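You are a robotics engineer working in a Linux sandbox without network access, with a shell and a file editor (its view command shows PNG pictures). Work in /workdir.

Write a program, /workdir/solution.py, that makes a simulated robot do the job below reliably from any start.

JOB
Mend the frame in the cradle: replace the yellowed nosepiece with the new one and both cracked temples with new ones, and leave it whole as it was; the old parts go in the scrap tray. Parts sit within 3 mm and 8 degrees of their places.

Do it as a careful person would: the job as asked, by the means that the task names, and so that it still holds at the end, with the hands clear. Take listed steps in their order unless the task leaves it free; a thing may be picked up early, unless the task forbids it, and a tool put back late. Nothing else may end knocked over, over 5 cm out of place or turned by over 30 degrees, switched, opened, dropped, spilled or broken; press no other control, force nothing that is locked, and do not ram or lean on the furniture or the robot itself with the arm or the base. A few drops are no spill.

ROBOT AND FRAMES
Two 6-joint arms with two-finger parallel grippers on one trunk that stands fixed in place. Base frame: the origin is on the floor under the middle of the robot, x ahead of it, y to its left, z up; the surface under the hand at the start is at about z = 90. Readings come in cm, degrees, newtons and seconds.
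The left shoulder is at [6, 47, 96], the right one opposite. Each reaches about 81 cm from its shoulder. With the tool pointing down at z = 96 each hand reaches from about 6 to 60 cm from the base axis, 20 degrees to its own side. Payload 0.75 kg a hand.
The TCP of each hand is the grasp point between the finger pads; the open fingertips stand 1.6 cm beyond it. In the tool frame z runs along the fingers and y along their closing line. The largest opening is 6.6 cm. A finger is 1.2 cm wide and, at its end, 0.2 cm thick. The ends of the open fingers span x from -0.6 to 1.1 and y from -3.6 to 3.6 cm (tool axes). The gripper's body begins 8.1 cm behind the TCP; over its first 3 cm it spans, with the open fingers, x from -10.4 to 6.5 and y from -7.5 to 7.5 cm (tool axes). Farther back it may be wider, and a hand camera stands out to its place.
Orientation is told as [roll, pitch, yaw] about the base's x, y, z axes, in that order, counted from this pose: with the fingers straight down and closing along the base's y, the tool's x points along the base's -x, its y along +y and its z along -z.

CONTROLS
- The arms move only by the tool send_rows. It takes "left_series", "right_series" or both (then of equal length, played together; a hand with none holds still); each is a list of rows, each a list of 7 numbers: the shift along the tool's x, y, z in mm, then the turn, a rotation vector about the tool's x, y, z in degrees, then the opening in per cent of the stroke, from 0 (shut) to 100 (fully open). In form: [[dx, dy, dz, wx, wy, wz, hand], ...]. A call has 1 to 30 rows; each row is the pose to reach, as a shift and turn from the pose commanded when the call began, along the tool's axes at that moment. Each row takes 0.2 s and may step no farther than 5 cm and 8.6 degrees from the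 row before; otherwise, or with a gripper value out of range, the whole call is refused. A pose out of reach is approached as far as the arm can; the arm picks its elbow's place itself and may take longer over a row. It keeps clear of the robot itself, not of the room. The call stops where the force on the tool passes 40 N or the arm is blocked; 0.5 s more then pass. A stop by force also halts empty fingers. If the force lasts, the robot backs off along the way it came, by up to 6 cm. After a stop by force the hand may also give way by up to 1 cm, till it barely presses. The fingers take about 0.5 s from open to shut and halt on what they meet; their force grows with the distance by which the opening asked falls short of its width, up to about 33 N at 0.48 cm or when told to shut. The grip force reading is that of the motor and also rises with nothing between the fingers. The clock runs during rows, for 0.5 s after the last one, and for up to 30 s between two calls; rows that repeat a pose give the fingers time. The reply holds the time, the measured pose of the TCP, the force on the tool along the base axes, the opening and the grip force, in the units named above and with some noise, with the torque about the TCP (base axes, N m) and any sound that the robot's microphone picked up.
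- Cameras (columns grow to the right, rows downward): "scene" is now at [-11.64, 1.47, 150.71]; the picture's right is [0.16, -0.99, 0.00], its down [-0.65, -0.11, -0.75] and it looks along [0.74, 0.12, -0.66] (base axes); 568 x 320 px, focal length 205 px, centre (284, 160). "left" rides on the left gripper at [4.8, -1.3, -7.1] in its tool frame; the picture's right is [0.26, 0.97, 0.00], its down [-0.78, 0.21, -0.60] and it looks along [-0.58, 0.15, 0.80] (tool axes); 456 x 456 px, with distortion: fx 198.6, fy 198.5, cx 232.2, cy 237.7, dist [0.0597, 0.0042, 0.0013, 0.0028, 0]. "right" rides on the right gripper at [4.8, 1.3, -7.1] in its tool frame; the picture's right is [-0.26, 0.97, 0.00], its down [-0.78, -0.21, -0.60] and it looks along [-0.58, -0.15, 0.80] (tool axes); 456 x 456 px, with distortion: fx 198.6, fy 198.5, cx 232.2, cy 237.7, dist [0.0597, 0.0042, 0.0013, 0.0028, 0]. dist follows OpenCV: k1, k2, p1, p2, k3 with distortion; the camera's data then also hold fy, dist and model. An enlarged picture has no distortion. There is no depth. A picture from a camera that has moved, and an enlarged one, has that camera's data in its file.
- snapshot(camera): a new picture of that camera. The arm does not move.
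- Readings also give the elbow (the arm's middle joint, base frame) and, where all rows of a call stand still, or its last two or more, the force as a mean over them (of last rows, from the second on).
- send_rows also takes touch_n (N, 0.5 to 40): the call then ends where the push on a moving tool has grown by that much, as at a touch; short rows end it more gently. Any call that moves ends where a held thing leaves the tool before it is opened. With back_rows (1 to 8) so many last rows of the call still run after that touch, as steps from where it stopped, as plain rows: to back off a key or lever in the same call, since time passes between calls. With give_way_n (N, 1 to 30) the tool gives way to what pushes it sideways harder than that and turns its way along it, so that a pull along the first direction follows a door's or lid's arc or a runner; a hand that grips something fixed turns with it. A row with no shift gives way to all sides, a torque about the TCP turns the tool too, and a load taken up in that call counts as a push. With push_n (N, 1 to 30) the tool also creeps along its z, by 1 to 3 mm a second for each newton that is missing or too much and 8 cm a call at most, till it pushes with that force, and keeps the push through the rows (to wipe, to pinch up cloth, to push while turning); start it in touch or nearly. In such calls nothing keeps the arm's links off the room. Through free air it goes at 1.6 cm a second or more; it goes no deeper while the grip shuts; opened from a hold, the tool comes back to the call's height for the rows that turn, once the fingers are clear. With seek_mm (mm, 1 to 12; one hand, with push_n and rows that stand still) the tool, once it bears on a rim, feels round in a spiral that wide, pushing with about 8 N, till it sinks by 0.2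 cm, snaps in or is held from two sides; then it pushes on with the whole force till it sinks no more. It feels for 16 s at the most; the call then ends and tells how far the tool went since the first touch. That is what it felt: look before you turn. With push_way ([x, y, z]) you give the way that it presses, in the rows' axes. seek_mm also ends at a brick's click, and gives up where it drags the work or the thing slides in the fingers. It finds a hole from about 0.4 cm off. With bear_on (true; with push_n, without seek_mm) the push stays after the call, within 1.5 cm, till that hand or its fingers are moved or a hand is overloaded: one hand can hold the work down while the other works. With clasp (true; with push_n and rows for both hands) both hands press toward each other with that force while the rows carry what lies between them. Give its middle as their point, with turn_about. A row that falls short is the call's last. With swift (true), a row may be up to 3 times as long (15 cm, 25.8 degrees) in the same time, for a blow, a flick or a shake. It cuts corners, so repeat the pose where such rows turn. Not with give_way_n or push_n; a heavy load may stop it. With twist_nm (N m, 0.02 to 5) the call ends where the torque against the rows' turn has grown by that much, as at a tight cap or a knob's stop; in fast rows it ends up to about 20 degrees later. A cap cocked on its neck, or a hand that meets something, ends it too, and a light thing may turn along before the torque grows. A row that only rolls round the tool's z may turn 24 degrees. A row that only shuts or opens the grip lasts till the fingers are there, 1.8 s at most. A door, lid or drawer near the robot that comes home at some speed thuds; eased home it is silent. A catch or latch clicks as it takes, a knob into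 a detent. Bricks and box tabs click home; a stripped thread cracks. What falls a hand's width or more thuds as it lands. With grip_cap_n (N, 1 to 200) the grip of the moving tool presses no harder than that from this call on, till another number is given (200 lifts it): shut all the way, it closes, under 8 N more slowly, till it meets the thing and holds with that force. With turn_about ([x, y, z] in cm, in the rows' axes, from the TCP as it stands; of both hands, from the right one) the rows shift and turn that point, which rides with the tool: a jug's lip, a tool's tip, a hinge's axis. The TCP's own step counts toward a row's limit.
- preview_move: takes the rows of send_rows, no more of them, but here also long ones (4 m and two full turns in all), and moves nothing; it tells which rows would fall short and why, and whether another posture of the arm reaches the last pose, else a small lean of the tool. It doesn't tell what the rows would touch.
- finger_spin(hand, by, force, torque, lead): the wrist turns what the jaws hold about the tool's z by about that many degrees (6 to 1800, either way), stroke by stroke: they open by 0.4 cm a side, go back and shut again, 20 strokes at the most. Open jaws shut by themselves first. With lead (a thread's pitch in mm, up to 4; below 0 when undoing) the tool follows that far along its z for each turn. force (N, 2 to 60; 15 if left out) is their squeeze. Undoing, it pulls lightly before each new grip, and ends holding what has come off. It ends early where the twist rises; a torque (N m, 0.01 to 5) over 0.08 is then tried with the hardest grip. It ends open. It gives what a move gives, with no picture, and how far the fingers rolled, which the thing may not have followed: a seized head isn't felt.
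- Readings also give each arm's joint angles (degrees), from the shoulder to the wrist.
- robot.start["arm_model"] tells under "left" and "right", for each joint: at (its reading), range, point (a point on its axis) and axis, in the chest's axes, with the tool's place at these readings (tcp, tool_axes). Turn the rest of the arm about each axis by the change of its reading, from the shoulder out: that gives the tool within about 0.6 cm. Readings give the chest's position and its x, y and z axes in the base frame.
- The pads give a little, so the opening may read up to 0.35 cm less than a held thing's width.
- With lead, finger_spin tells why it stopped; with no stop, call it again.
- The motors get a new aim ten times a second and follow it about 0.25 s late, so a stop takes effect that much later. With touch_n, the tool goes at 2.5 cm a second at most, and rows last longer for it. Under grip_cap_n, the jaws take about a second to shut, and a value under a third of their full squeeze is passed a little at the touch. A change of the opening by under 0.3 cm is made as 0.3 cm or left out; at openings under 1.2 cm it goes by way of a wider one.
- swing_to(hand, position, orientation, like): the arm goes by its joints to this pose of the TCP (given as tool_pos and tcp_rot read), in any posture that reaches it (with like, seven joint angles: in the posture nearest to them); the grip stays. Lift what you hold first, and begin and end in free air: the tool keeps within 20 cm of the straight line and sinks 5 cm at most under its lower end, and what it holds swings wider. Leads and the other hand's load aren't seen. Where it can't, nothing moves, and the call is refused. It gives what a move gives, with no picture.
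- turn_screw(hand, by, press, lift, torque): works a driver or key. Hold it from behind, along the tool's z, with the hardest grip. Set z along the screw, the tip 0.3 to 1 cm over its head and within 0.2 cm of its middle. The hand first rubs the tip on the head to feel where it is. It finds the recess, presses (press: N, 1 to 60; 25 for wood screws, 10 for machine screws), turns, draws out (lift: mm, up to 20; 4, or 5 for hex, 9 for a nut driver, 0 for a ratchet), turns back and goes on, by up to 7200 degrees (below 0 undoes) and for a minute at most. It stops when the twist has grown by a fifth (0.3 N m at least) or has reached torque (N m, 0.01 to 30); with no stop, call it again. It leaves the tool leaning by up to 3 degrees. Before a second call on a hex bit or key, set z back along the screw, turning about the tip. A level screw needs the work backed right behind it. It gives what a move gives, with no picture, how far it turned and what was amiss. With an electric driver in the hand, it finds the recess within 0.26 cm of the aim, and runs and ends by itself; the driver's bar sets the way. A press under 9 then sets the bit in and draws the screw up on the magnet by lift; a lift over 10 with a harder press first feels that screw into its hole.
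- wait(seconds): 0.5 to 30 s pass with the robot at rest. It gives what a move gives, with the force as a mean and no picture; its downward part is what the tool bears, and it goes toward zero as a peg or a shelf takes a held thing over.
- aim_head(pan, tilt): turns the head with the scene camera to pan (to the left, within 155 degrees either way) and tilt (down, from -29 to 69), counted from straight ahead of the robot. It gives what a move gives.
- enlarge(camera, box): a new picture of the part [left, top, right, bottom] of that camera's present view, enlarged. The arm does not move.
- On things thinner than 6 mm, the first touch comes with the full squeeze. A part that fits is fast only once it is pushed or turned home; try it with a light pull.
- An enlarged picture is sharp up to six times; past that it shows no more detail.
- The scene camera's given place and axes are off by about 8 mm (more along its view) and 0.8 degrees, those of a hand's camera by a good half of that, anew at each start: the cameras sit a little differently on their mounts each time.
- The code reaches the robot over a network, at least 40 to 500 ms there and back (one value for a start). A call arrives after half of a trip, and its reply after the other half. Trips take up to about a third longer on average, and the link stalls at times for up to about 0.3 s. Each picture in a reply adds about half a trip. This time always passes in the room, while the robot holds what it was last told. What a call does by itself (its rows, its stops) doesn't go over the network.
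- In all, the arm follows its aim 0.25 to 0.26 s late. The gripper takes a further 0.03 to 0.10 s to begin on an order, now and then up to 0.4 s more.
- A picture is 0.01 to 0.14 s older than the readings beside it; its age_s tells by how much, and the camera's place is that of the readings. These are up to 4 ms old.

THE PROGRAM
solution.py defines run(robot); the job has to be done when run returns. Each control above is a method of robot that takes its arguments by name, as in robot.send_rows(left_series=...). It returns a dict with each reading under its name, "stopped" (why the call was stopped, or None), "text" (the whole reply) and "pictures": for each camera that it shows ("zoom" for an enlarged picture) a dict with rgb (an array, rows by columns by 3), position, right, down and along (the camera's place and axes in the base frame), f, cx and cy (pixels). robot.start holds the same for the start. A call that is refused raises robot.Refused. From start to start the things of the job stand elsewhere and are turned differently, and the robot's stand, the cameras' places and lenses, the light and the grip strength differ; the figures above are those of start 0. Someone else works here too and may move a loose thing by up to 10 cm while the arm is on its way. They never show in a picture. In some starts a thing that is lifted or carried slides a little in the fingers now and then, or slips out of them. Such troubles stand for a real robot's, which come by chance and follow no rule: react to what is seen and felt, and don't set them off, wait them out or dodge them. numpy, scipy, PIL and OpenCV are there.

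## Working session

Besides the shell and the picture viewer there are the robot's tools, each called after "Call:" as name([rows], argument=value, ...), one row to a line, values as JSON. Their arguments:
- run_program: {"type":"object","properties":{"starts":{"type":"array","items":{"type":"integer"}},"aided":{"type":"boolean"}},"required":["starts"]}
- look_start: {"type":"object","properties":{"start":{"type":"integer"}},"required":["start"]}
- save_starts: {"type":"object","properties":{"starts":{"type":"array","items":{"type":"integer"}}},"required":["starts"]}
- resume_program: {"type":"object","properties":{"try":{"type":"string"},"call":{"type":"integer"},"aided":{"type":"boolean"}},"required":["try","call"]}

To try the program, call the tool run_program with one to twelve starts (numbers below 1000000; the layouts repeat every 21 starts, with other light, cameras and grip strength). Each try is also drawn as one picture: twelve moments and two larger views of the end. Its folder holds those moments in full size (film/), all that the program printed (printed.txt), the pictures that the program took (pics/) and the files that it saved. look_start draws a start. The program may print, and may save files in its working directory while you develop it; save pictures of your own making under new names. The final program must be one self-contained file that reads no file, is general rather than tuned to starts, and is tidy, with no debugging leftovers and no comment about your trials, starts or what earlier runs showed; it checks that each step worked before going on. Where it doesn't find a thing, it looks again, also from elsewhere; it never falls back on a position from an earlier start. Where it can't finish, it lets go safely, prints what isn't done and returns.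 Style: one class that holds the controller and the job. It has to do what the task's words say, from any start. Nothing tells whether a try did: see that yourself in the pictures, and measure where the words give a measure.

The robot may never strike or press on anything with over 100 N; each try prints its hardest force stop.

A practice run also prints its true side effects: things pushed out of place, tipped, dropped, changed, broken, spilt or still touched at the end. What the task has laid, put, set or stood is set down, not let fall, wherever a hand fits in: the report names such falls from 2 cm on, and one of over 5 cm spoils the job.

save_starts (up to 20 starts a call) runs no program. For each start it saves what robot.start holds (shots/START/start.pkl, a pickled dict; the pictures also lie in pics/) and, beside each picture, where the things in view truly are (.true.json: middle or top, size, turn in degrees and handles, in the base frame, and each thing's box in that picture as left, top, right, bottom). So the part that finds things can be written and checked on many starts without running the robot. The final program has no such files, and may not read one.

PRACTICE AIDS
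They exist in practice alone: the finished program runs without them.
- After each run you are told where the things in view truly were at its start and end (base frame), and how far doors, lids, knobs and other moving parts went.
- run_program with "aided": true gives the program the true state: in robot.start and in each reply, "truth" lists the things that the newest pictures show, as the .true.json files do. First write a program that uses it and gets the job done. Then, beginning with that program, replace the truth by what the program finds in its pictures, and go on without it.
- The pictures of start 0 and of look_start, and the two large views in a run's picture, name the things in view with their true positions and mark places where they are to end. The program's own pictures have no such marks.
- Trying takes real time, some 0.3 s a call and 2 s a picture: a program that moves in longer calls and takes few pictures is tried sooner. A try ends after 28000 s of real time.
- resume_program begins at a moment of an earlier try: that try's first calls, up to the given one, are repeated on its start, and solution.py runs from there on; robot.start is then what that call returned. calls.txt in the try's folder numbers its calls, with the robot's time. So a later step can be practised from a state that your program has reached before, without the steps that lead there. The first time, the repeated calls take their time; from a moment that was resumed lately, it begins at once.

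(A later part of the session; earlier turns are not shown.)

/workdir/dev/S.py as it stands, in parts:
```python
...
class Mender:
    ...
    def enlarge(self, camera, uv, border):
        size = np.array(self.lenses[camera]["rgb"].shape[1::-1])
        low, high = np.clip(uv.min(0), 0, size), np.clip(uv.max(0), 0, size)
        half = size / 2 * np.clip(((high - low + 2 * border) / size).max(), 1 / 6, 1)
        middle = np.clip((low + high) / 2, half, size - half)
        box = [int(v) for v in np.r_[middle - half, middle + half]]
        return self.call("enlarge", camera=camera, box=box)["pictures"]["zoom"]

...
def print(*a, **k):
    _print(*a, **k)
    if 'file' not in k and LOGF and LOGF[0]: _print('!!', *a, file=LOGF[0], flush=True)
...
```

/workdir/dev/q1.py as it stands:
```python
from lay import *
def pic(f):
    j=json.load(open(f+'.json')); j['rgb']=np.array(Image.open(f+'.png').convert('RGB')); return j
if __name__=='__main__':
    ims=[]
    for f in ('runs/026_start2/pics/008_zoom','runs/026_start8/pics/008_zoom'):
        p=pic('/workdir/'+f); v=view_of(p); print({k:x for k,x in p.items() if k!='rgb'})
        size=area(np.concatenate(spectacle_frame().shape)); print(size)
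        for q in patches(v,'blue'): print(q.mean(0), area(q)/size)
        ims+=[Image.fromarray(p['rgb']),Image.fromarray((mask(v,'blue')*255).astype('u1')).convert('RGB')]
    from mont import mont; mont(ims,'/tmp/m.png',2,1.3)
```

```bash
cd /workdir; python3 dev/rep.py 53 | cut -c1-620; for s in 181 183; do echo == $s; awk '/PULL yellow/{f=1} f{print; n++} n>48{exit}' runs/053_start$s/log.txt | cut -c1-150 | tail -34; done
```

```text
053_start180 |pull:l,lv1.2 g0.74 pop@6 drop0.4 |pull:l,lv1.3 g0.68 pop@4 drop0.6 |pull:l,lv2.0 g1.98 pop@14 drop0.6 g1.86 |pick#179 ins(4)#219 snap@-15 g0.34 |pick#252 snap@-3 ins(4)#284 g0.78 |pick#298 snap@-9 ins(4)#335 END 340 calls cpu 39
053_start181 |pull:l,lv1.2 g0.72 pop@6 drop0.8 |pull:l,lv1.3 g0.65 pop@6 drop1.1 |pull:l,lv1.8 g2.13 pop@14 [STOP#151  78 N (] [!! the yellowed nosepiece slipped out of the left hand] [!! there is no way to take the yellowed nosepiece] [!! there is no way to take the yellowed nosepiece] [!! there is no way to take the yellowed nosepiece] [!! there is no way to take the new nosepiece] [!! there is no way to take the new nosepiece] [!! there is no way to take the new nosepiece] [!! there is no way to take the new nosepiece] g0.3 |pick#212 snap@-9 ins(5)#261 g0.3 |pick#275 snap@-15 ins(4)#317 [!! Not done: the yello
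053_start182 |pull:l,lv1.9 g0.86 pop@-21 drop0.6 |pull:l,lv1.5 g0.75 pop@-14 drop0.8 |pull:l,lv1.8 g2.13 pop@-20 iou0.41 drop0.2 (no nosepiece#169) g1.69 |pick#180 ins(4)#214 snap@-18 g0.31 |pick#249 snap@-3 ins(5)#292 g0.31 |pick#307 snap@-6 ins(4)#343 END 347 calls cpu 40
053_start183 |pull:l,lv1.2 g0.73 pop@-15 drop0.8 |pull:l,lv1.3 g0.68 pop@-13 drop1.1 |pull:l,lv2.0 g2.13 pop@-30 [STOP#154  53 N (] [!! the yellowed nosepiece slipped out of the left hand] g2.23 |pick#186 drop6.8 g1.76 |pick#217 aside g1.73 |pick#237 ins(4)#270 snap@-15 g0.32 |pick#303 snap@-9 ins(8)#370 g0.32 |pick#387 snap@-9 ins(4)#426 END 430 calls cpu 63
053_start184 |pull:l,lv1.2 g0.74 pop@8 drop0.6 |pull:l,lv1.4 g0.67 pop@6 drop0.9 |pull:l,lv2.1 g2.11 pop@-26 drop0.5 g1.79 |pick#180 ins(4)#218 snap@-18 g0.32 |pick#250 snap@-12 ins(5)#299 g0.32 |pick#315 snap@-12 ins(4)#353 END 358 calls cpu 52
053_start185 |pull:l,lv1.9 g0.84 pop@6 drop0.4 |pull:l,lv1.4 g0.64 pop@6 drop1.0 |pull:l,lv1.8 g2.12 pop@10 drop0.8 g1.68 |pick#176 ins(4)#209 snap@-12 g0.75 |pick#242 snap@-12 ins(4)#279 g0.81 |pick#297 snap@-9 ins(4)#333 END 337 calls cpu 43
053_start186 |pull:l,lv1.9 g0.84 pop@8 drop0.6 |pull:l,lv1.5 g0.73 pop@8 drop0.4 |pull:l,lv1.6 g2.11 pop@-27 drop0.1 g1.78 |pick#192 ins(4)#229 snap@-21 g0.75 |pick#265 snap@-9 ins(4)#305 g0.32 |pick#321 snap@-9 ins(4)#357 END 361 calls cpu 35
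053_start187 |pull:l,lv1.3 g0.81 pop@4 drop0.6 |pull:l,lv1.4 g0.67 pop@-13 drop0.7 |pull:l,lv1.8 g2.07 pop@12 drop0.4 [!! the left hand missed the new nosepiece] (no nosepiece#186) g1.88 |pick#211 aside g1.79 |pick#230 ins(4)#264 snap@-12 g0.81 |pick#297 [!! the new left temple didn't snap home] snap@-6 ins(8)#381 g0.34 |pick#397 snap@-3 ins(5)#440 END 445 calls cpu 75
053_start189 |pull:l,lv1.2 g0.73 pop@-15 drop0.7 |pull:l,lv1.2 g0.66 pop@8 drop1.3 |pull:l,lv2.0 g2.09 pop@8 drop0.4 (no nosepiece#165) g1.65 |pick#177 aside g1.76 |pick#197 ins(4)#231 snap@-15 g0.32 |pick#267 snap@-12 ins(4)#306 g0.32 |pick#322 snap@-12 ins(4)#356 END 360 calls cpu 50
053_start190 |pull:l,lv1.2 g0.73 pop@6 drop0.6 |pull:l,lv1.4 g0.67 pop@6 drop1.1 |pull:l,lv1.7 g2.1 pop@16 drop0.2 g1.54 |pick#190 aside g1.79 |pick#210 ins(4)#246 snap@-18 a0.73 g0.31 |pick#280 snap@-9 ins(4)#316 g0.31 |pick#334 snap@-12 ins(5)#386 END 390 calls cpu 57
053_start191 (no nosepiece#23) |pull:l,lv1.9 g0.86 pop@8 drop0.5 |pull:l,lv1.4 g0.76 pop@6 drop0.7 |pull:l,lv1.8 g2.11 pop@12 drop0.6 (no nosepiece#188) (no nosepiece#189) (no nosepiece#198) (no nosepiece#202) (no nosepiece#211) (no nosepiece#215) (no nosepiece#224) (no nosepiece#229) (no nosepiece#237) (no nosepiece#238) (no nosepiece#243) (no nosepiece#245) (no nosepiece#255) (no nosepiece#260) (no nosepiece#266) g1.78 |pick#279 ins(4)#313 snap@-18 g0.33 |pick#352 snap@-12 ins(4)#391 g0.33 |pick#406 snap@-15 ins(4)#448 END 452 calls cpu 48
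053_start192 |pull:l,lv1.2 g0.72 pop@8 drop0.6 |pull:l,lv1.3 g0.66 pop@-16 drop1.2 |pull:l,lv2.2 g2.08 pop@22 drop0.0 g1.76 |pick#192 ins(4)#232 snap@-15 g0.32 |pick#264 snap@-6 ins(5)#307 g0.32 |pick#320 snap@-3 ins(4)#354 END 358 calls cpu 43
== 181
    bear 140 right -12 [-0.11 -0.12 -0.01] [0.6, -0.1, 13.6]
    bear 141 left 4 [ 0.01  0.01 -0.02] [-8.8, 6.8, -6.1]
    bear 142 right -16 [-0.11 -0.12  0.01] [0.9, 1.4, 17.3]
    bear 143 left 6 [ 0.01  0.01 -0.02] [-1.6, 1.9, -6.5]
    bear 144 right -19 [-0.1  -0.14  0.01] [1.5, 1.7, 21.7]
    bear 145 left 8 [ 0.01  0.01 -0.02] [-3.7, 3.2, -9.7]
    bear 146 right -23 [-0.09 -0.15  0.01] [1.7, 3.1, 23.8]
    bear 147 left 10 [ 0.02  0.01 -0.03] [1.1, 0.3, -10.0]
    bear 148 right -27 [-0.08 -0.17  0.01] [5.3, 7.1, 31.2]
    bear 149 left 12 [ 0.03 -0.   -0.04] [4.6, -3.0, -10.1]
    bear 150 right -30 [-0.07 -0.2   0.01] [1.0, 3.2, 33.5]
   >> 151 heard: pop
   >> 151 stopped in row 2 (right hand): the force on the tool passed its limit at 78 N (the readings are from after the stop); the commanded pose is 
    bear 151 left 14 [-0.03 -0.39  1.25] [0.8, -1.2, 2.5]
!! the yellowed nosepiece slipped out of the left hand
    bear 153 left 0 [0.03 0.   0.04] [-2.3, 2.2, -3.8]
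    bear 156 right 0 [0.97 1.12 6.85] [0.1, 0.7, -4.3]
  travel 159 left (26.0 38.0 116.4 | -45 10 0)
  travel 160 right (26.0 -38.0 116.4 | 45 10 -0)
  note 161 yellowed nosepiece False 0.00 0 None
  note 163 yellowed nosepiece True 0.90 38 (39.28 -0.55 92.62 | yaw 178 lean 180)
!! there is no way to take the yellowed nosepiece
    bear 164 left 0 [ 0.07 -0.03 -0.1 ] [-2.3, -0.9, -1.4]
    bear 166 right 0 [ 0.16 -0.04 -0.11] [0.9, -1.8, 3.8]
!! there is no way to take the yellowed nosepiece
    bear 168 left 0 [-0.16  0.13  0.03] [-0.2, -0.5, -3.9]
   >> 169 left hand out of reach, approached as far as the arm can: row 3 (row 3: joint 5 at its end (1 is at the shoulder); short by 0.4 cm and 0.0 d
    bear 170 right 0 [-0.04  0.03  0.01] [0.1, 1.3, -2.5]
   >> 171 right hand out of reach, approached as far as the arm can: row 4 (row 4: joint 5 at its end (1 is at the shoulder); short by 1.5 cm and 0.0 
  travel 172 left (26.0 38.0 116.4 | -45 10 0)
  travel 173 right (26.0 -38.0 116.4 | 45 10 -0)
!! there is no way to take the yellowed nosepiece
    bear 174 left 0 [ 0.03 -0.09 -0.12] [0.1, 2.7, -0.6]
    bear 176 right 0 [ 0.1   0.01 -0.11] [-2.1, 1.2, -1.3]
== 183
    bear 144 right -13 [ 0.01  0.02 -0.05] [-1.5, -1.2, 13.3]
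    bear 145 left 4 [0.   0.01 0.  ] [2.2, -1.8, -5.9]
    bear 146 right -17 [ 0.14  0.03 -0.05] [0.4, -1.2, 17.2]
    bear 147 left 6 [ 0.01  0.01 -0.  ] [-4.1, 2.5, -10.6]
    bear 148 right -21 [ 0.12  0.02 -0.06] [-0.5, -4.2, 20.8]
    bear 149 left 8 [-0.    0.01  0.01] [-6.7, 4.6, -14.1]
    bear 150 right -25 [ 0.12  0.04 -0.06] [-2.1, -5.6, 24.0]
    bear 151 left 10 [0.02 0.02 0.01] [2.5, -1.7, -13.6]
    bear 152 right -29 [ 0.13  0.04 -0.09] [-2.7, -3.3, 32.8]
    bear 153 left 12 [ 0.03  0.03 -0.01] [5.6, -4.5, -14.6]
   >> 154 heard: pop
   >> 154 stopped in row 2 (right hand): the force on the tool passed its limit at 53 N (the readings are from after the stop); the commanded pose is 
    bear 154 right -30 [0.13 0.12 0.12] [-1.5, -1.0, 0.5]
    bear 155 left 14 [-0.03 -0.01  0.23] [-1.7, 1.1, 1.1]
!! the yellowed nosepiece slipped out of the left hand
    bear 157 left 0 [-0.02  0.18 -0.28] [-4.1, 5.9, 14.5]
    bear 160 right 0 [ 0.   -0.01 -0.01] [-0.5, -0.2, -0.4]
  travel 163 left (26.0 38.0 116.4 | -45 10 0)
  travel 164 right (26.0 -38.0 116.4 | 45 10 -0)
  note 168 yellowed nosepiece False 0.00 0 None
  note 170 yellowed nosepiece True 0.78 51 (38.54 -1.67 92.01 | yaw 10 lean 20)
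FETCH yellowed nosepiece left 24 (38.1 -1.8 92.2 | 10 52 -0) spot None score 3.8
  travel 172 left (34.2 -2.0 96.8 | 0 20 180)
  note 173 yellowed nosepiece True 0.64 118 (38.45 -1.83 92.65 | yaw 7 lean 165)
FETCH yellowed nosepiece left 62 (38.0 -1.7 91.9 | 10 36 -176) spot None score 2.9
  travel 174 left (36.0 -2.1 94.7 | 10 36 -176)
  note 175 yellowed nosepiece True 0.54 140 (38.41 -1.82 92.79 | yaw 9 lean 165)
  trim 184 [0.27 0.17 0.15 0.14 0.12] -> [ 0.   -0.01  0.24]
  gripped 185 2.23 [-0.11 -0.03  0.22]
MARK pick186 call 186 t 346.7 cpu 31
  travel 187 left (34.5 19.2 104.7 | -56 93 -44)
  note 189 scrap tray False 0.00 0 (38.41 17.35 89.88 | yaw -1 lean 1)
  note 190 scrap tray True 0.97 176 (38.12 16.87 90.00 | yaw -1 lean 0)
  let go 195 yellowed nosepiece tray (33.81 18.60 97.79 | yaw -90 lean 48) low 97.23
```

```bash
cd /workdir; sed -n 149,153p runs/053_start181/calls.txt | cut -c1-400; ls runs/053_start181 | head -30; grep -h "PULL yellow" runs/053*/log.txt | cut -c1-140; grep -h "STOP\|passed its limit" runs/04[78]*/log.txt runs/05[23]*/log.txt | cut -c1-140
```

```text
149 273.1 s send_rows
150 274.2 s send_rows
151 275.6 s send_rows
152 276.7 s send_rows
153 278.0 s send_rows
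calls.txt
film
film.png
held221.pkl
held226.pkl
held231.pkl
held239.pkl
held253.pkl
held283.pkl
held288.pkl
held293.pkl
held307.pkl
log.txt
now.pkl
pics
printed.txt
sight221.jpg
sight226.jpg
sight231.jpg
sight239.jpg
sight253.jpg
sight283.jpg
sight288.jpg
sight293.jpg
sight307.jpg
solution.py
states.json
PULL yellowed nosepiece left (45.5 -5.3 92.6 | -90 40 0) hold (46.3 -8.8 91.7 | 64 31 -175) lever 2.0 gap 1.6 score 0.5
PULL yellowed nosepiece left (40.3 -0.3 92.6 | -103 40 0) hold (41.0 -3.8 91.7 | 47 41 40) lever 1.8 gap 1.7 score 1.1
PULL yellowed nosepiece left (40.0 21.2 92.5 | -103 8 -0) hold (39.8 17.5 91.8 | 52 50 -154) lever 1.8 gap 1.4 score 0.8
PULL yellowed nosepiece left (38.6 -0.7 92.6 | -103 40 0) hold (38.4 -4.6 91.8 | 29 48 -157) lever 2.0 gap 1.7 score 0.9
PULL yellowed nosepiece left (40.8 -1.2 92.6 | -103 32 180) hold (41.2 -5.2 91.8 | 25 52 14) lever 2.1 gap 1.8 score 0.8
PULL yellowed nosepiece left (39.3 14.8 92.5 | -103 8 180) hold (39.4 11.1 91.8 | 44 53 45) lever 1.8 gap 1.5 score 0.9
PULL yellowed nosepiece left (40.8 20.3 92.5 | -104 8 180) hold (40.8 17.2 91.9 | 38 59 10) lever 1.6 gap 1.1 score 0.5
PULL yellowed nosepiece left (39.6 9.5 92.6 | -103 16 180) hold (39.6 6.0 91.8 | 37 50 -144) lever 1.8 gap 1.4 score 0.9
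PULL yellowed nosepiece left (39.0 -0.7 92.6 | -103 32 180) hold (38.8 -4.5 91.8 | 29 46 18) lever 2.0 gap 1.7 score 0.9
PULL yellowed nosepiece left (40.3 0.1 92.6 | -103 40 -0) hold (40.9 -3.0 91.7 | 50 39 -147) lever 1.7 gap 1.4 score 0.9
PULL yellowed nosepiece left (41.8 20.0 92.5 | -104 8 -180) hold (41.9 16.4 91.8 | 64 51 -148) lever 1.8 gap 1.4 score 0.8
PULL yellowed nosepiece left (40.0 -0.8 92.6 | -103 24 -0) hold (40.4 -4.7 91.7 | 91 36 -159) lever 2.2 gap 1.8 score 0.9
   >> 175 stopped in row 2 (right hand): the force on the tool passed its limit at 40 N (the readings are from after the stop); the commande
   >> 151 stopped in row 2 (right hand): the force on the tool passed its limit at 78 N (the readings are from after the stop); the commande
   >> 154 stopped in row 2 (right hand): the force on the tool passed its limit at 53 N (the readings are from after the stop); the commande
```

```bash
cd /workdir; awk '/FETCH new nosepiece/{f=1} f{print; n++} n>26{exit}' runs/053_start187/log.txt | cut -c1-150; echo ...; grep -n "didn't snap" -B42 -A12 runs/053_start187/log.txt | grep -v locate | cut -c1-150
```

```text
FETCH new nosepiece left 470 (48.4 3.9 90.6 | -2 32 -0) spot (32.33 5.38 90.51 | yaw 30 lean 20) score 1.7
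  travel 167 left (45.0 4.1 99.5 | 0 20 180)
  note 168 new nosepiece True 0.83 143 (48.73 4.67 90.66 | yaw 100 lean 20)
FETCH new nosepiece left 470 (48.3 3.8 90.7 | -3 32 1) spot (32.33 5.38 90.51 | yaw 30 lean 20) score 1.7
  travel 169 left (46.5 3.9 93.7 | -3 32 1)
  note 171 new nosepiece True 0.86 183 (48.89 4.62 90.67 | yaw 99 lean 20)
  trim 175 [0.11] -> [ 0.02 -0.1   0.08]
!! the left hand missed the new nosepiece
    bear 177 left 0 [ 0.02 -0.06  0.  ] [2.0, -4.0, 0.9]
    bear 180 right 0 [ 0.12  0.12 -0.17] [-0.3, 1.0, 2.9]
  travel 183 left (26.0 38.0 116.4 | -45 10 0)
FETCH new nosepiece left 463 (48.4 3.7 90.7 | -5 24 180) spot (32.33 5.38 90.51 | yaw 30 lean 20) score 1.7
  travel 185 left (45.1 3.9 99.7 | 0 20 180)
  note 186 new nosepiece False 0.18 51 (50.37 1.72 90.49 | yaw -58 lean 20)
  note 188 new nosepiece True 0.79 153 (50.77 2.11 90.68 | yaw 21 lean 20)
FETCH new nosepiece right 13 (50.3 1.9 90.8 | 21 36 -179) spot (32.46 0.89 90.51 | yaw 0 lean 20) score 1.3
  travel 190 left (26.0 38.0 116.4 | -45 10 0)
  travel 191 right (45.8 1.9 94.8 | 0 30 180)
  note 193 new nosepiece True 0.87 145 (50.52 2.24 90.61 | yaw 21 lean 20)
FETCH new nosepiece right 7 (50.0 2.0 90.7 | 21 28 180) spot (32.46 0.89 90.51 | yaw 0 lean 20) score 1.4
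  travel 194 right (48.5 1.5 93.8 | 21 28 180)
  note 195 new nosepiece True 0.70 199 (50.55 2.27 90.73 | yaw 21 lean 20)
  trim 209 [0.28 0.78 0.55 0.56 0.39 0.41 0.45 0.4 ] -> [-0.28 -0.02  0.23]
  gripped 210 1.88 [-0.43  0.05  0.15]
MARK pick211 call 211 t 414.2 cpu 45
  travel 212 right (31.5 1.1 93.7 | 15 25 -160)
  let go 216 new nosepiece bench (32.46 0.79 90.50 | yaw 0 lean 20) low 89.99
...
194-FETCH new right temple right 220 (40.6 -15.1 95.5 | -8 46 0) spot None score 2.2
195-FETCH new right temple right 4 (40.6 -15.1 94.5 | -8 46 0) spot None score 1.6
196-FETCH new left temple left 6 (41.3 -10.4 94.6 | -8 54 0) spot None score 1.1
197-  note 285 spares board True 0.97 163 (35.86 -12.05 90.00 | yaw -8 lean 0)
198-FETCH new left temple left 386 (40.6 -10.9 95.8 | -98 62 0) spot None score 1.8
199-  travel 287 left (36.3 -4.0 100.2 | -90 40 180)
200-  note 289 spares board True 0.89 174 (35.86 -12.14 89.76 | yaw -8 lean 1)
201-FETCH new left temple left 386 (40.5 -11.1 95.6 | -98 61 0) spot None score 1.8
202-  travel 290 left (41.0 -8.1 97.3 | -98 61 0)
203-  note 292 new left temple True 0.92 69 (40.46 -10.49 91.45 | yaw -8 lean 1)
204-  trim 295 [0.06] -> [ 0.06  0.06 -0.03]
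205-  gripped 296 0.81 [ 0.01  0.1  -0.04]
206-MARK pick297 call 297 t 547.5 cpu 57
207-  travel 298 left (40.3 17.4 101.1 | -90 62 -0)
209-  travel 300 left (40.3 14.8 99.7 | -90 62 -0)
210-  travel 301 right (38.3 9.1 97.2 | 70 30 180)
213-  sight 306 True 0.74 303 w0.07 before [0.1  0.03 2.34] now [0.04 0.15 2.48] [-3.1 -0.3  0.2]
216-  sight 311 True 0.67 248 w0.12 before [0.04 0.03 1.57] now [-0.03  0.13  1.57] [-0.4  0.1  0.3]
219-  sight 316 True 0.56 192 w0.11 before [-0.02  0.01  0.71] now [0.01 0.02 0.75] [ 0.4  0.  -0.1]
220-  trim 322 [0.07 0.12 0.06 0.1  0.08 0.05] -> [ 0.02 -0.04  1.15]
223-  sight 327 True 0.60 209 w0.07 before [ 0.06  0.08 -0.42] now [ 0.02 -0.2  -0.42] [-2.2  0.5  0.6]
224-  enter 327 True
225-    bear 328 left -3 [-0.02 -0.09  0.03] [0.0, -0.9, 2.5]
226-    bear 329 left -6 [ 0.   -0.06 -0.03] [1.4, -2.9, 4.4]
227-    bear 330 left -9 [ 0.01 -0.06 -0.04] [1.6, -1.6, 8.3]
228-    bear 331 left -12 [ 0.01 -0.04 -0.05] [-1.6, -1.9, 10.5]
229-    bear 332 left -15 [ 0.01 -0.03 -0.06] [0.0, -2.1, 15.9]
230-    bear 333 left -18 [ 0.02 -0.03 -0.07] [-0.8, 0.0, 18.9]
231-    bear 334 left -21 [ 0.02 -0.03 -0.08] [-1.4, 0.9, 21.0]
232-    bear 335 left -24 [-0.   -0.03 -0.11] [-3.7, 0.5, 24.2]
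233-    bear 336 left -27 [ 0.01 -0.03 -0.12] [-0.4, -1.4, 30.5]
234-    bear 337 left -30 [ 0.02 -0.   -0.16] [-0.9, 0.2, 31.2]
235-    bear 338 left -3 [-0.04 -0.02  0.06] [3.9, -0.9, 3.9]
236:!! the new left temple didn't snap home
237-    bear 339 left 0 [ 0.08 -0.03  0.04] [5.4, -2.3, 0.8]
238-    bear 341 right 0 [-0.07 -0.08 -0.06] [0.7, 0.5, -1.3]
239-  travel 343 right (26.0 -38.0 116.4 | 45 10 -0)
240-  travel 345 left (40.5 16.8 101.2 | -91 56 -1)
242-  travel 347 left (40.4 14.3 99.5 | -91 56 -1)
243-  travel 348 right (36.7 11.1 97.7 | 25 60 0)
246-  sight 353 True 0.70 266 w0.09 before [ 0.2  -0.01  2.2 ] now [0.25 0.08 2.29] [5.  1.9 0. ]
```

```bash
cd /workdir; cat > solution.py <<'E'
import numpy as np
from PIL import Image
from scipy.spatial.transform import Rotation
def run(robot):
    s = robot.start
    R = Rotation.from_euler("xyz", s["left_tcp_rot"], degrees=True).as_matrix() @ np.diag([-1., 1, -1])
    def pics(n):
        a = robot.enlarge(camera="left", box=[170, 170, 310, 310])["pictures"]["zoom"]["rgb"]
        b = robot.enlarge(camera="right", box=[140, 130, 340, 330])["pictures"]["zoom"]["rgb"]
        Image.fromarray(np.concatenate([a, b], 1)).save(n + ".png")
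    pics("a")
    for i in range(8):
        d = R.T @ (0, 0, 1.0)
        r = robot.send_rows(left_series=[[*map(float, d), 0, 0, 0, 0]] * 2)
        print(i, r["left_finger_gap"], r["left_grasp_force"], r["left_ft_force"], r["right_ft_force"], r["stopped"], [l for l in r["text"].split("\n") if "heard" in l])
        if "pop" in r["text"]: break
    pics("b")
E
```

```text
(no output)
```

Call:
resume_program(try="053_start181", call=150)

```text
start 181: the program ran to its end; ended at 278 s after 6 calls; force stops 1, the hardest at 77 N; side effects: none; picture: runs/054_start181/film.png
truly, at the start (base frame, cm): glasses front middle [40.0, -1.0, 91.8], turned -90.0 degrees; new nosepiece middle [28.6, -4.8, 90.6], turned 22.0 degrees; new temple middle [44.5, -14.2, 97.9], turned -70.0 degrees; new temple middle [46.2, -18.7, 97.9], turned -70.0 degrees; cracked temple middle [39.9, 5.4, 98.9], turned -90.0 degrees; scrap tray top [39.5, 17.5, 90.4], turned -90.0 degrees; scrap tray middle [39.5, 17.5, 91.7], turned -90.0 degrees; optical screwdriver middle [54.7, 17.4, 90.5], turned -84.0 degrees; spares board middle [42.0, -17.7, 91.7], turned -70.0 degrees; right bench top drawer middle [41.6, -2.0, 77.3], slid to -0.0 (shut 0.0, open 29.0); black glasses case lid middle [57.0, 36.0, 94.6], turned to -0.0 degrees (shut 0.0, open 105.0); nose pad pliers middle [64.7, 8.1, 90.5], turned 80.0 degrees; glasses case middle [57.0, 36.0, 91.4], turned -90.0 degrees
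truly, at the end (base frame, cm): glasses front middle [40.0, -1.0, 91.8], turned -91.0 degrees; new nosepiece middle [28.6, -4.8, 90.6], turned 22.0 degrees; new temple middle [46.2, -18.7, 97.9], turned -70.0 degrees; cracked temple middle [39.4, 17.9, 90.6], turned -147.0 degrees; cracked temple middle [39.5, 18.0, 91.1], turned -137.0 degrees; scrap tray top [39.5, 17.4, 90.4], turned -90.0 degrees; spares board middle [42.0, -17.7, 91.7], turned -70.0 degrees; right bench top drawer middle [41.6, -2.0, 77.3], slid to -0.0 (shut 0.0, open 29.0); scrap tray middle [39.5, 17.4, 91.7], turned -90.0 degrees; job tray middle [62.0, -14.0, 92.1], turned 0.0 degrees; optical screwdriver middle [54.7, 17.4, 90.5], turned -84.0 degrees; nose pad pliers middle [64.7, 8.1, 90.5], turned 80.0 degrees; nose pad pliers arm middle [66.7, 7.4, 90.5], turned to -0.0 degrees (shut 0.0, open 25.0); glasses middle [62.0, -22.0, 92.5], turned 0.0 degrees; right bench third drawer middle [41.5, -2.0, 61.8], slid to 0.0 (shut 0.0, open 29.0); black glasses case lid middle [57.0, 36.0, 94.6], turned to -0.0 degrees (shut 0.0, open 105.0)
truly, parts that move: right bench top drawer slides from 0 (shut) to 290 (open) mm: -0 at the start, -0 to -0 on the way, -0 at the end; black glasses case lid turns from 0 (shut) to 105 (open) degrees: -0 at the start, -0 to -0 on the way, -0 at the end; right bench third drawer slides from 0 (shut) to 290 (open) mm: 0 at the start, 0 to 0 on the way, 0 at the end; nose pad pliers arm turns from 0 (shut) to 25 (open) degrees: -0 at the start, -0 to -0 on the way, -0 at the end; frame warmer mode dial turns from 0 (shut) to 100 (open) degrees: 0 at the start, 0 to 0 on the way, 0 at the end; black round glasses right temple turns from 85 (shut) to 0 (open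) degrees: 0 at the start, 0 to 0 on the way, 0 at the end
0 2.09 33.1 [2.6, -2.9, -11.4] [0.1, 3.2, 34.0] None []
1 0.0 23.1 [0.7, -1.3, 3.5] [0.1, -2.1, -2.6] stopped in row 2 (right hand): the force on the tool passed its limit at 77 N (the readings are from after the stop); the commanded pose is now the measured one ['heard: pop']
```

```bash
cd /workdir; python3 -c "
from PIL import Image
import numpy as np
a,b=[np.array(Image.open('runs/054_start181/%s.png'%n)) for n in 'ab']
Image.fromarray(np.concatenate([a,b],0)).save('/tmp/m.png'); print(a.shape)"
```

```text
(456, 912, 3)
```

View /tmp/m.png

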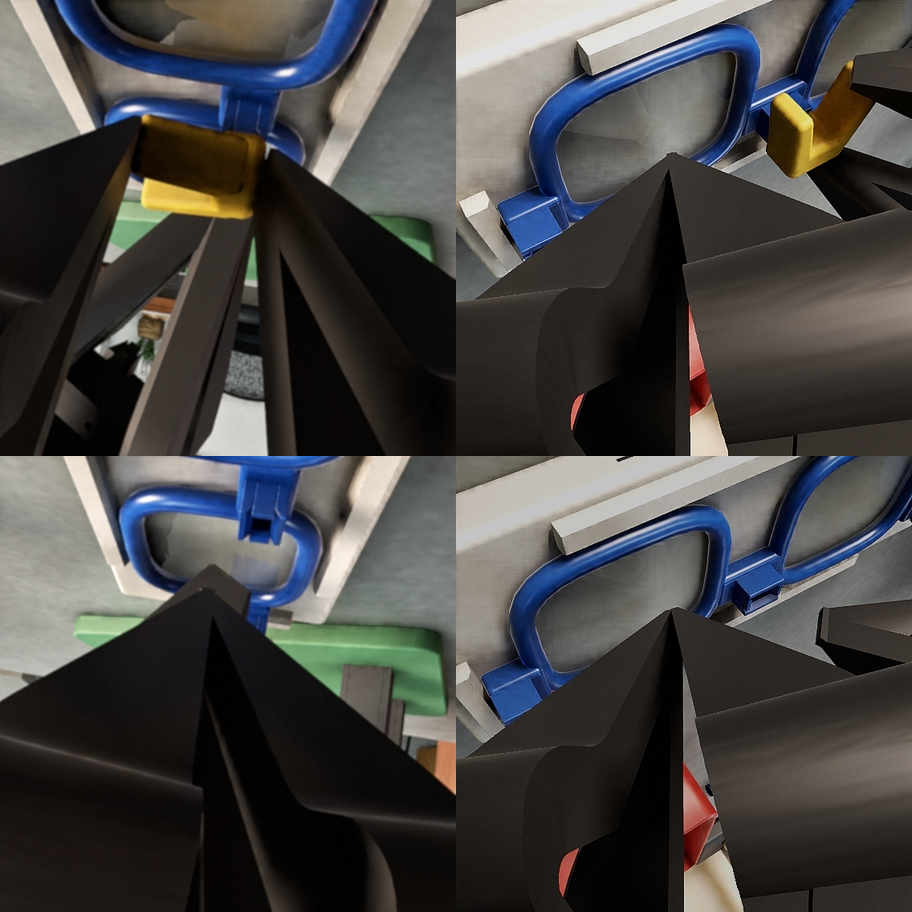

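```bash
cd /workdir; cat dev/fake.py | head -50; cat dev/r2.py; grep -n "nosepiece" runs/053_start191/log.txt | sed -n 1,32p | cut -c1-130; grep -h "FETCH new nosepiece" runs/052_start175/log.txt | head -3; grep -h "note.*new nosepiece True" runs/052_start175/log.txt | head -3
```

```text
from lay import *
from q1 import pic
TRUE={0:((40,-1),(35.6,-16.8,-103),(49.3,-25.4,81)),1:((40,-1),(34.7,-22,-79),(50.3,-10.8,49)),2:((40,19),(41.2,-.4,-82),(46.6,27.6,0)),3:((40,-1),(43.5,-20.3,-94),(29,-25.9,-151)),
4:((40,19),(40.5,2.5,-81),(29.2,7.8,122)),5:((40,-1),(39.9,-21.9,-94),(30,-17,85)),6:((45,19),(41,2.5,-84),(35.3,17.3,-32)),7:((40,19),(35,.6,-90),(41.5,-6.3,78)),
8:((40,9),(39.3,-10.7,-79),(47.4,13.5,-134)),9:((40,-1),(35.5,-21.6,-80),(47.8,-2.7,50)),10:((40,-1),(40.9,-19.9,-78),(28.2,-1.5,-15)),11:((40,-1),(36.5,-19.2,-97),(48.1,-14.2,-94)),
12:((45,-6),(42.6,-25.7,-78),(35,-13.7,-80)),13:((40,-1),(42,-17.7,-70),(28.6,-4.8,22)),14:((40,19),(40.9,1.8,-76),(29.4,-.3,-87)),15:((40,-1),(35.9,-17.9,-83),(50.2,-11.6,72)),
16:((40,-1),(37.3,-19.7,-69),(46.8,-8.9,-175)),17:((40,14),(37.8,-8.2,-89),(46,4.2,-70)),18:((40,19),(37.7,3.5,-97),(35.1,-7.8,-107)),19:((40,9),(36.4,-12,-98),(49.5,4.2,10))}
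class Fake:
    Refused=ValueError
    def __init__(s,start):
        d=glob.glob(f'/workdir/runs/02[78]_start{start}')[0]; fs=sorted(f[:-4] for f in glob.glob(d+'/pics/*.png'))
        s.scene=pic([f for f in fs if 'scene' in f][-1]); z=[pic(f) for f in fs if 'zoom' in f]; s.n=0
        s.start={**pickle.load(open(d+'/now.pkl','rb')),'pictures':{'scene':s.scene}}
        f=s.scene['f']*6; s.f=f; s.c=(np.array([s.scene['cx'],s.scene['cy']])+.5)*6-.5
        M=np.zeros((1920,3408,3),'u1')
        for p in [s.scene]+z:
            k=f/p['f']; A=np.array([[k,0,s.c[0]-k*p['cx']],[0,k,s.c[1]-k*p['cy']]])
            W=cv2.warpAffine(p['rgb'],A,(3408,1920),flags=cv2.INTER_CUBIC); m=np.zeros(p['rgb'].shape[:2],'u1'); m[3:-3,3:-3]=1; m=cv2.warpAffine(m,A,(3408,1920),flags=cv2.INTER_NEAREST)
            M[m>0]=W[m>0]
        s.M=M
    def enlarge(s,camera,box):
        s.n+=1; l,t,r,b=[6*v for v in box]; k=568/(r-l); h=int(round((b-t)*k)); im=cv2.resize(s.M[t:b,l:r],(568,h),interpolation=cv2.INTER_AREA)
        return {'text':'','pictures':{'zoom':{**s.scene,'rgb':im,'f':s.f*k,'cx':(s.c[0]-l+.5)*k-.5,'cy':(s.c[1]-t+.5)*k-.5}}}
def layout(L,gone=(),off=(0,0)):
    m=mender(0); (x,y),b,n=TRUE[L]; ok=lambda T: Bag(share=1,count=99,T=T); O=shift((*off,0))
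    m.note(m.frame,ok(O@shift((x,y,90)))); m.note(m.tray,ok(O@shift((x-.5,y+18.5,90)))); m.note(m.board,ok(O@pose(about(Z,b[2]+90),(*b[:2],90))))
    p=m.new[0]; p.at=O@lying(p,p.rest,n[2]+90,np.array([*n[:2],90])); x+=off[0]; y+=off[1]
    m.clutter.bulk=[span(x+24,100,-90,90,0,30),span(x+13.2,x+33,y-27,y-1,0,5),span(x+13.8,x+16,y+13,y+24,0,5),span(x+12,x+27,y+28,y+46,0,5)]
    for k in gone: m.old[k].at=None; m.old[k].place='tray'
    return m
from fake import *
import time,os
for L in map(int,sys.argv[1:]):
  for off in ((0,0),(.7,.5)):
    for gone in ((),(0,),(0,1))[:int(os.environ.get("N",3))]:
        m=layout(L,gone,off); p=m.old[len(gone)]; t=time.time(); O=shift(-m.frame.at[:3,3])
        try: q=m.plan_pull(p); print(L,off,p.seat,q.arm.name,describe(O@p.at@p.grips[q.grip]),'hold',describe(O@q.hold),'lv %.1f tight %.1f sc %.1f  %.0fs'%(q.lever,q.gap,q.score,time.time()-t),flush=True)
        except RuntimeError as e: print(L,off,e)
8:  note 23 new nosepiece False 0.38 25 (55.42 -8.40 90.51 | yaw -165 lean 20)
83:PULL yellowed nosepiece left (41.8 20.0 92.5 | -104 8 -180) hold (41.9 16.4 91.8 | 64 51 -148) lever 1.8 gap 1.4 score 0.8
115:  let go 172 yellowed nosepiece tray (46.75 38.16 91.67 | yaw 29 lean 31) low 90.96
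118:  note 178 yellowed nosepiece False 0.00 0 None
119:  shows 179 yellowed nosepiece True area 2.51
120:  note 188 new nosepiece False 0.36 23 (55.40 -8.40 90.51 | yaw -165 lean 20)
121:  note 189 new nosepiece False 0.00 0 None
122:  note 198 new nosepiece False 0.21 23 (25.84 16.13 90.51 | yaw -0 lean 20)
123:  note 202 new nosepiece False 0.39 16 (49.82 2.34 90.51 | yaw 180 lean 20)
124:  note 211 new nosepiece False 0.23 23 (25.79 9.27 90.51 | yaw 0 lean 20)
125:  note 215 new nosepiece False 0.42 21 (48.62 28.75 90.51 | yaw -151 lean 20)
126:  note 224 new nosepiece False 0.24 29 (26.88 35.98 90.51 | yaw 134 lean 20)
127:  note 229 new nosepiece False 0.32 23 (56.92 -8.39 90.51 | yaw -13 lean 20)
128:  note 237 new nosepiece False 0.27 23 (26.08 -8.22 90.51 | yaw -29 lean 20)
129:  note 238 new nosepiece False 0.00 0 None
130:  note 243 new nosepiece False 0.29 25 (27.01 34.56 90.51 | yaw -118 lean 20)
132:  note 245 new nosepiece False 0.00 0 None
134:  note 255 new nosepiece False 0.26 32 (25.73 12.80 90.51 | yaw -76 lean 20)
136:  note 260 new nosepiece False 0.45 45 (40.54 10.12 90.51 | yaw -167 lean 20)
138:  note 266 new nosepiece False 0.42 25 (24.95 16.32 90.53 | yaw 98 lean 20)
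140:  note 269 new nosepiece True 0.84 113 (49.38 28.01 90.56 | yaw -39 lean 20)
141:FETCH new nosepiece left 91 (48.8 28.5 90.6 | 142 4 -179) spot None score 2.8
143:  note 271 new nosepiece True 0.79 138 (49.37 28.00 90.54 | yaw -38 lean 20)
144:FETCH new nosepiece left 91 (48.8 28.5 90.6 | 139 4 177) spot None score 2.8
146:  note 273 new nosepiece True 0.77 235 (49.45 27.98 90.47 | yaw -39 lean 20)
171:  let go 310 new nosepiece socket (42.40 19.31 92.29 | yaw -5 lean 1) low 91.79
191:  shows 335 new nosepiece True area 1.55
FETCH new nosepiece right 407 (41.2 -6.5 90.6 | 74 40 -180) spot (30.78 15.79 90.51 | yaw 150 lean 20) score 1.2
FETCH new nosepiece right 406 (41.1 -6.3 90.8 | 80 40 0) spot (30.78 15.79 90.51 | yaw 150 lean 20) score 1.1
FETCH new nosepiece right 399 (41.3 -5.9 90.9 | 80 33 -180) spot (30.78 15.79 90.51 | yaw 150 lean 20) score 0.7
  note 14 new nosepiece True 0.93 38 (40.58 -5.82 90.51 | yaw 164 lean 20)
  note 180 new nosepiece True 0.85 146 (40.45 -5.68 90.71 | yaw 170 lean 20)
  note 183 new nosepiece True 0.82 193 (40.59 -5.28 90.90 | yaw 170 lean 20)
```

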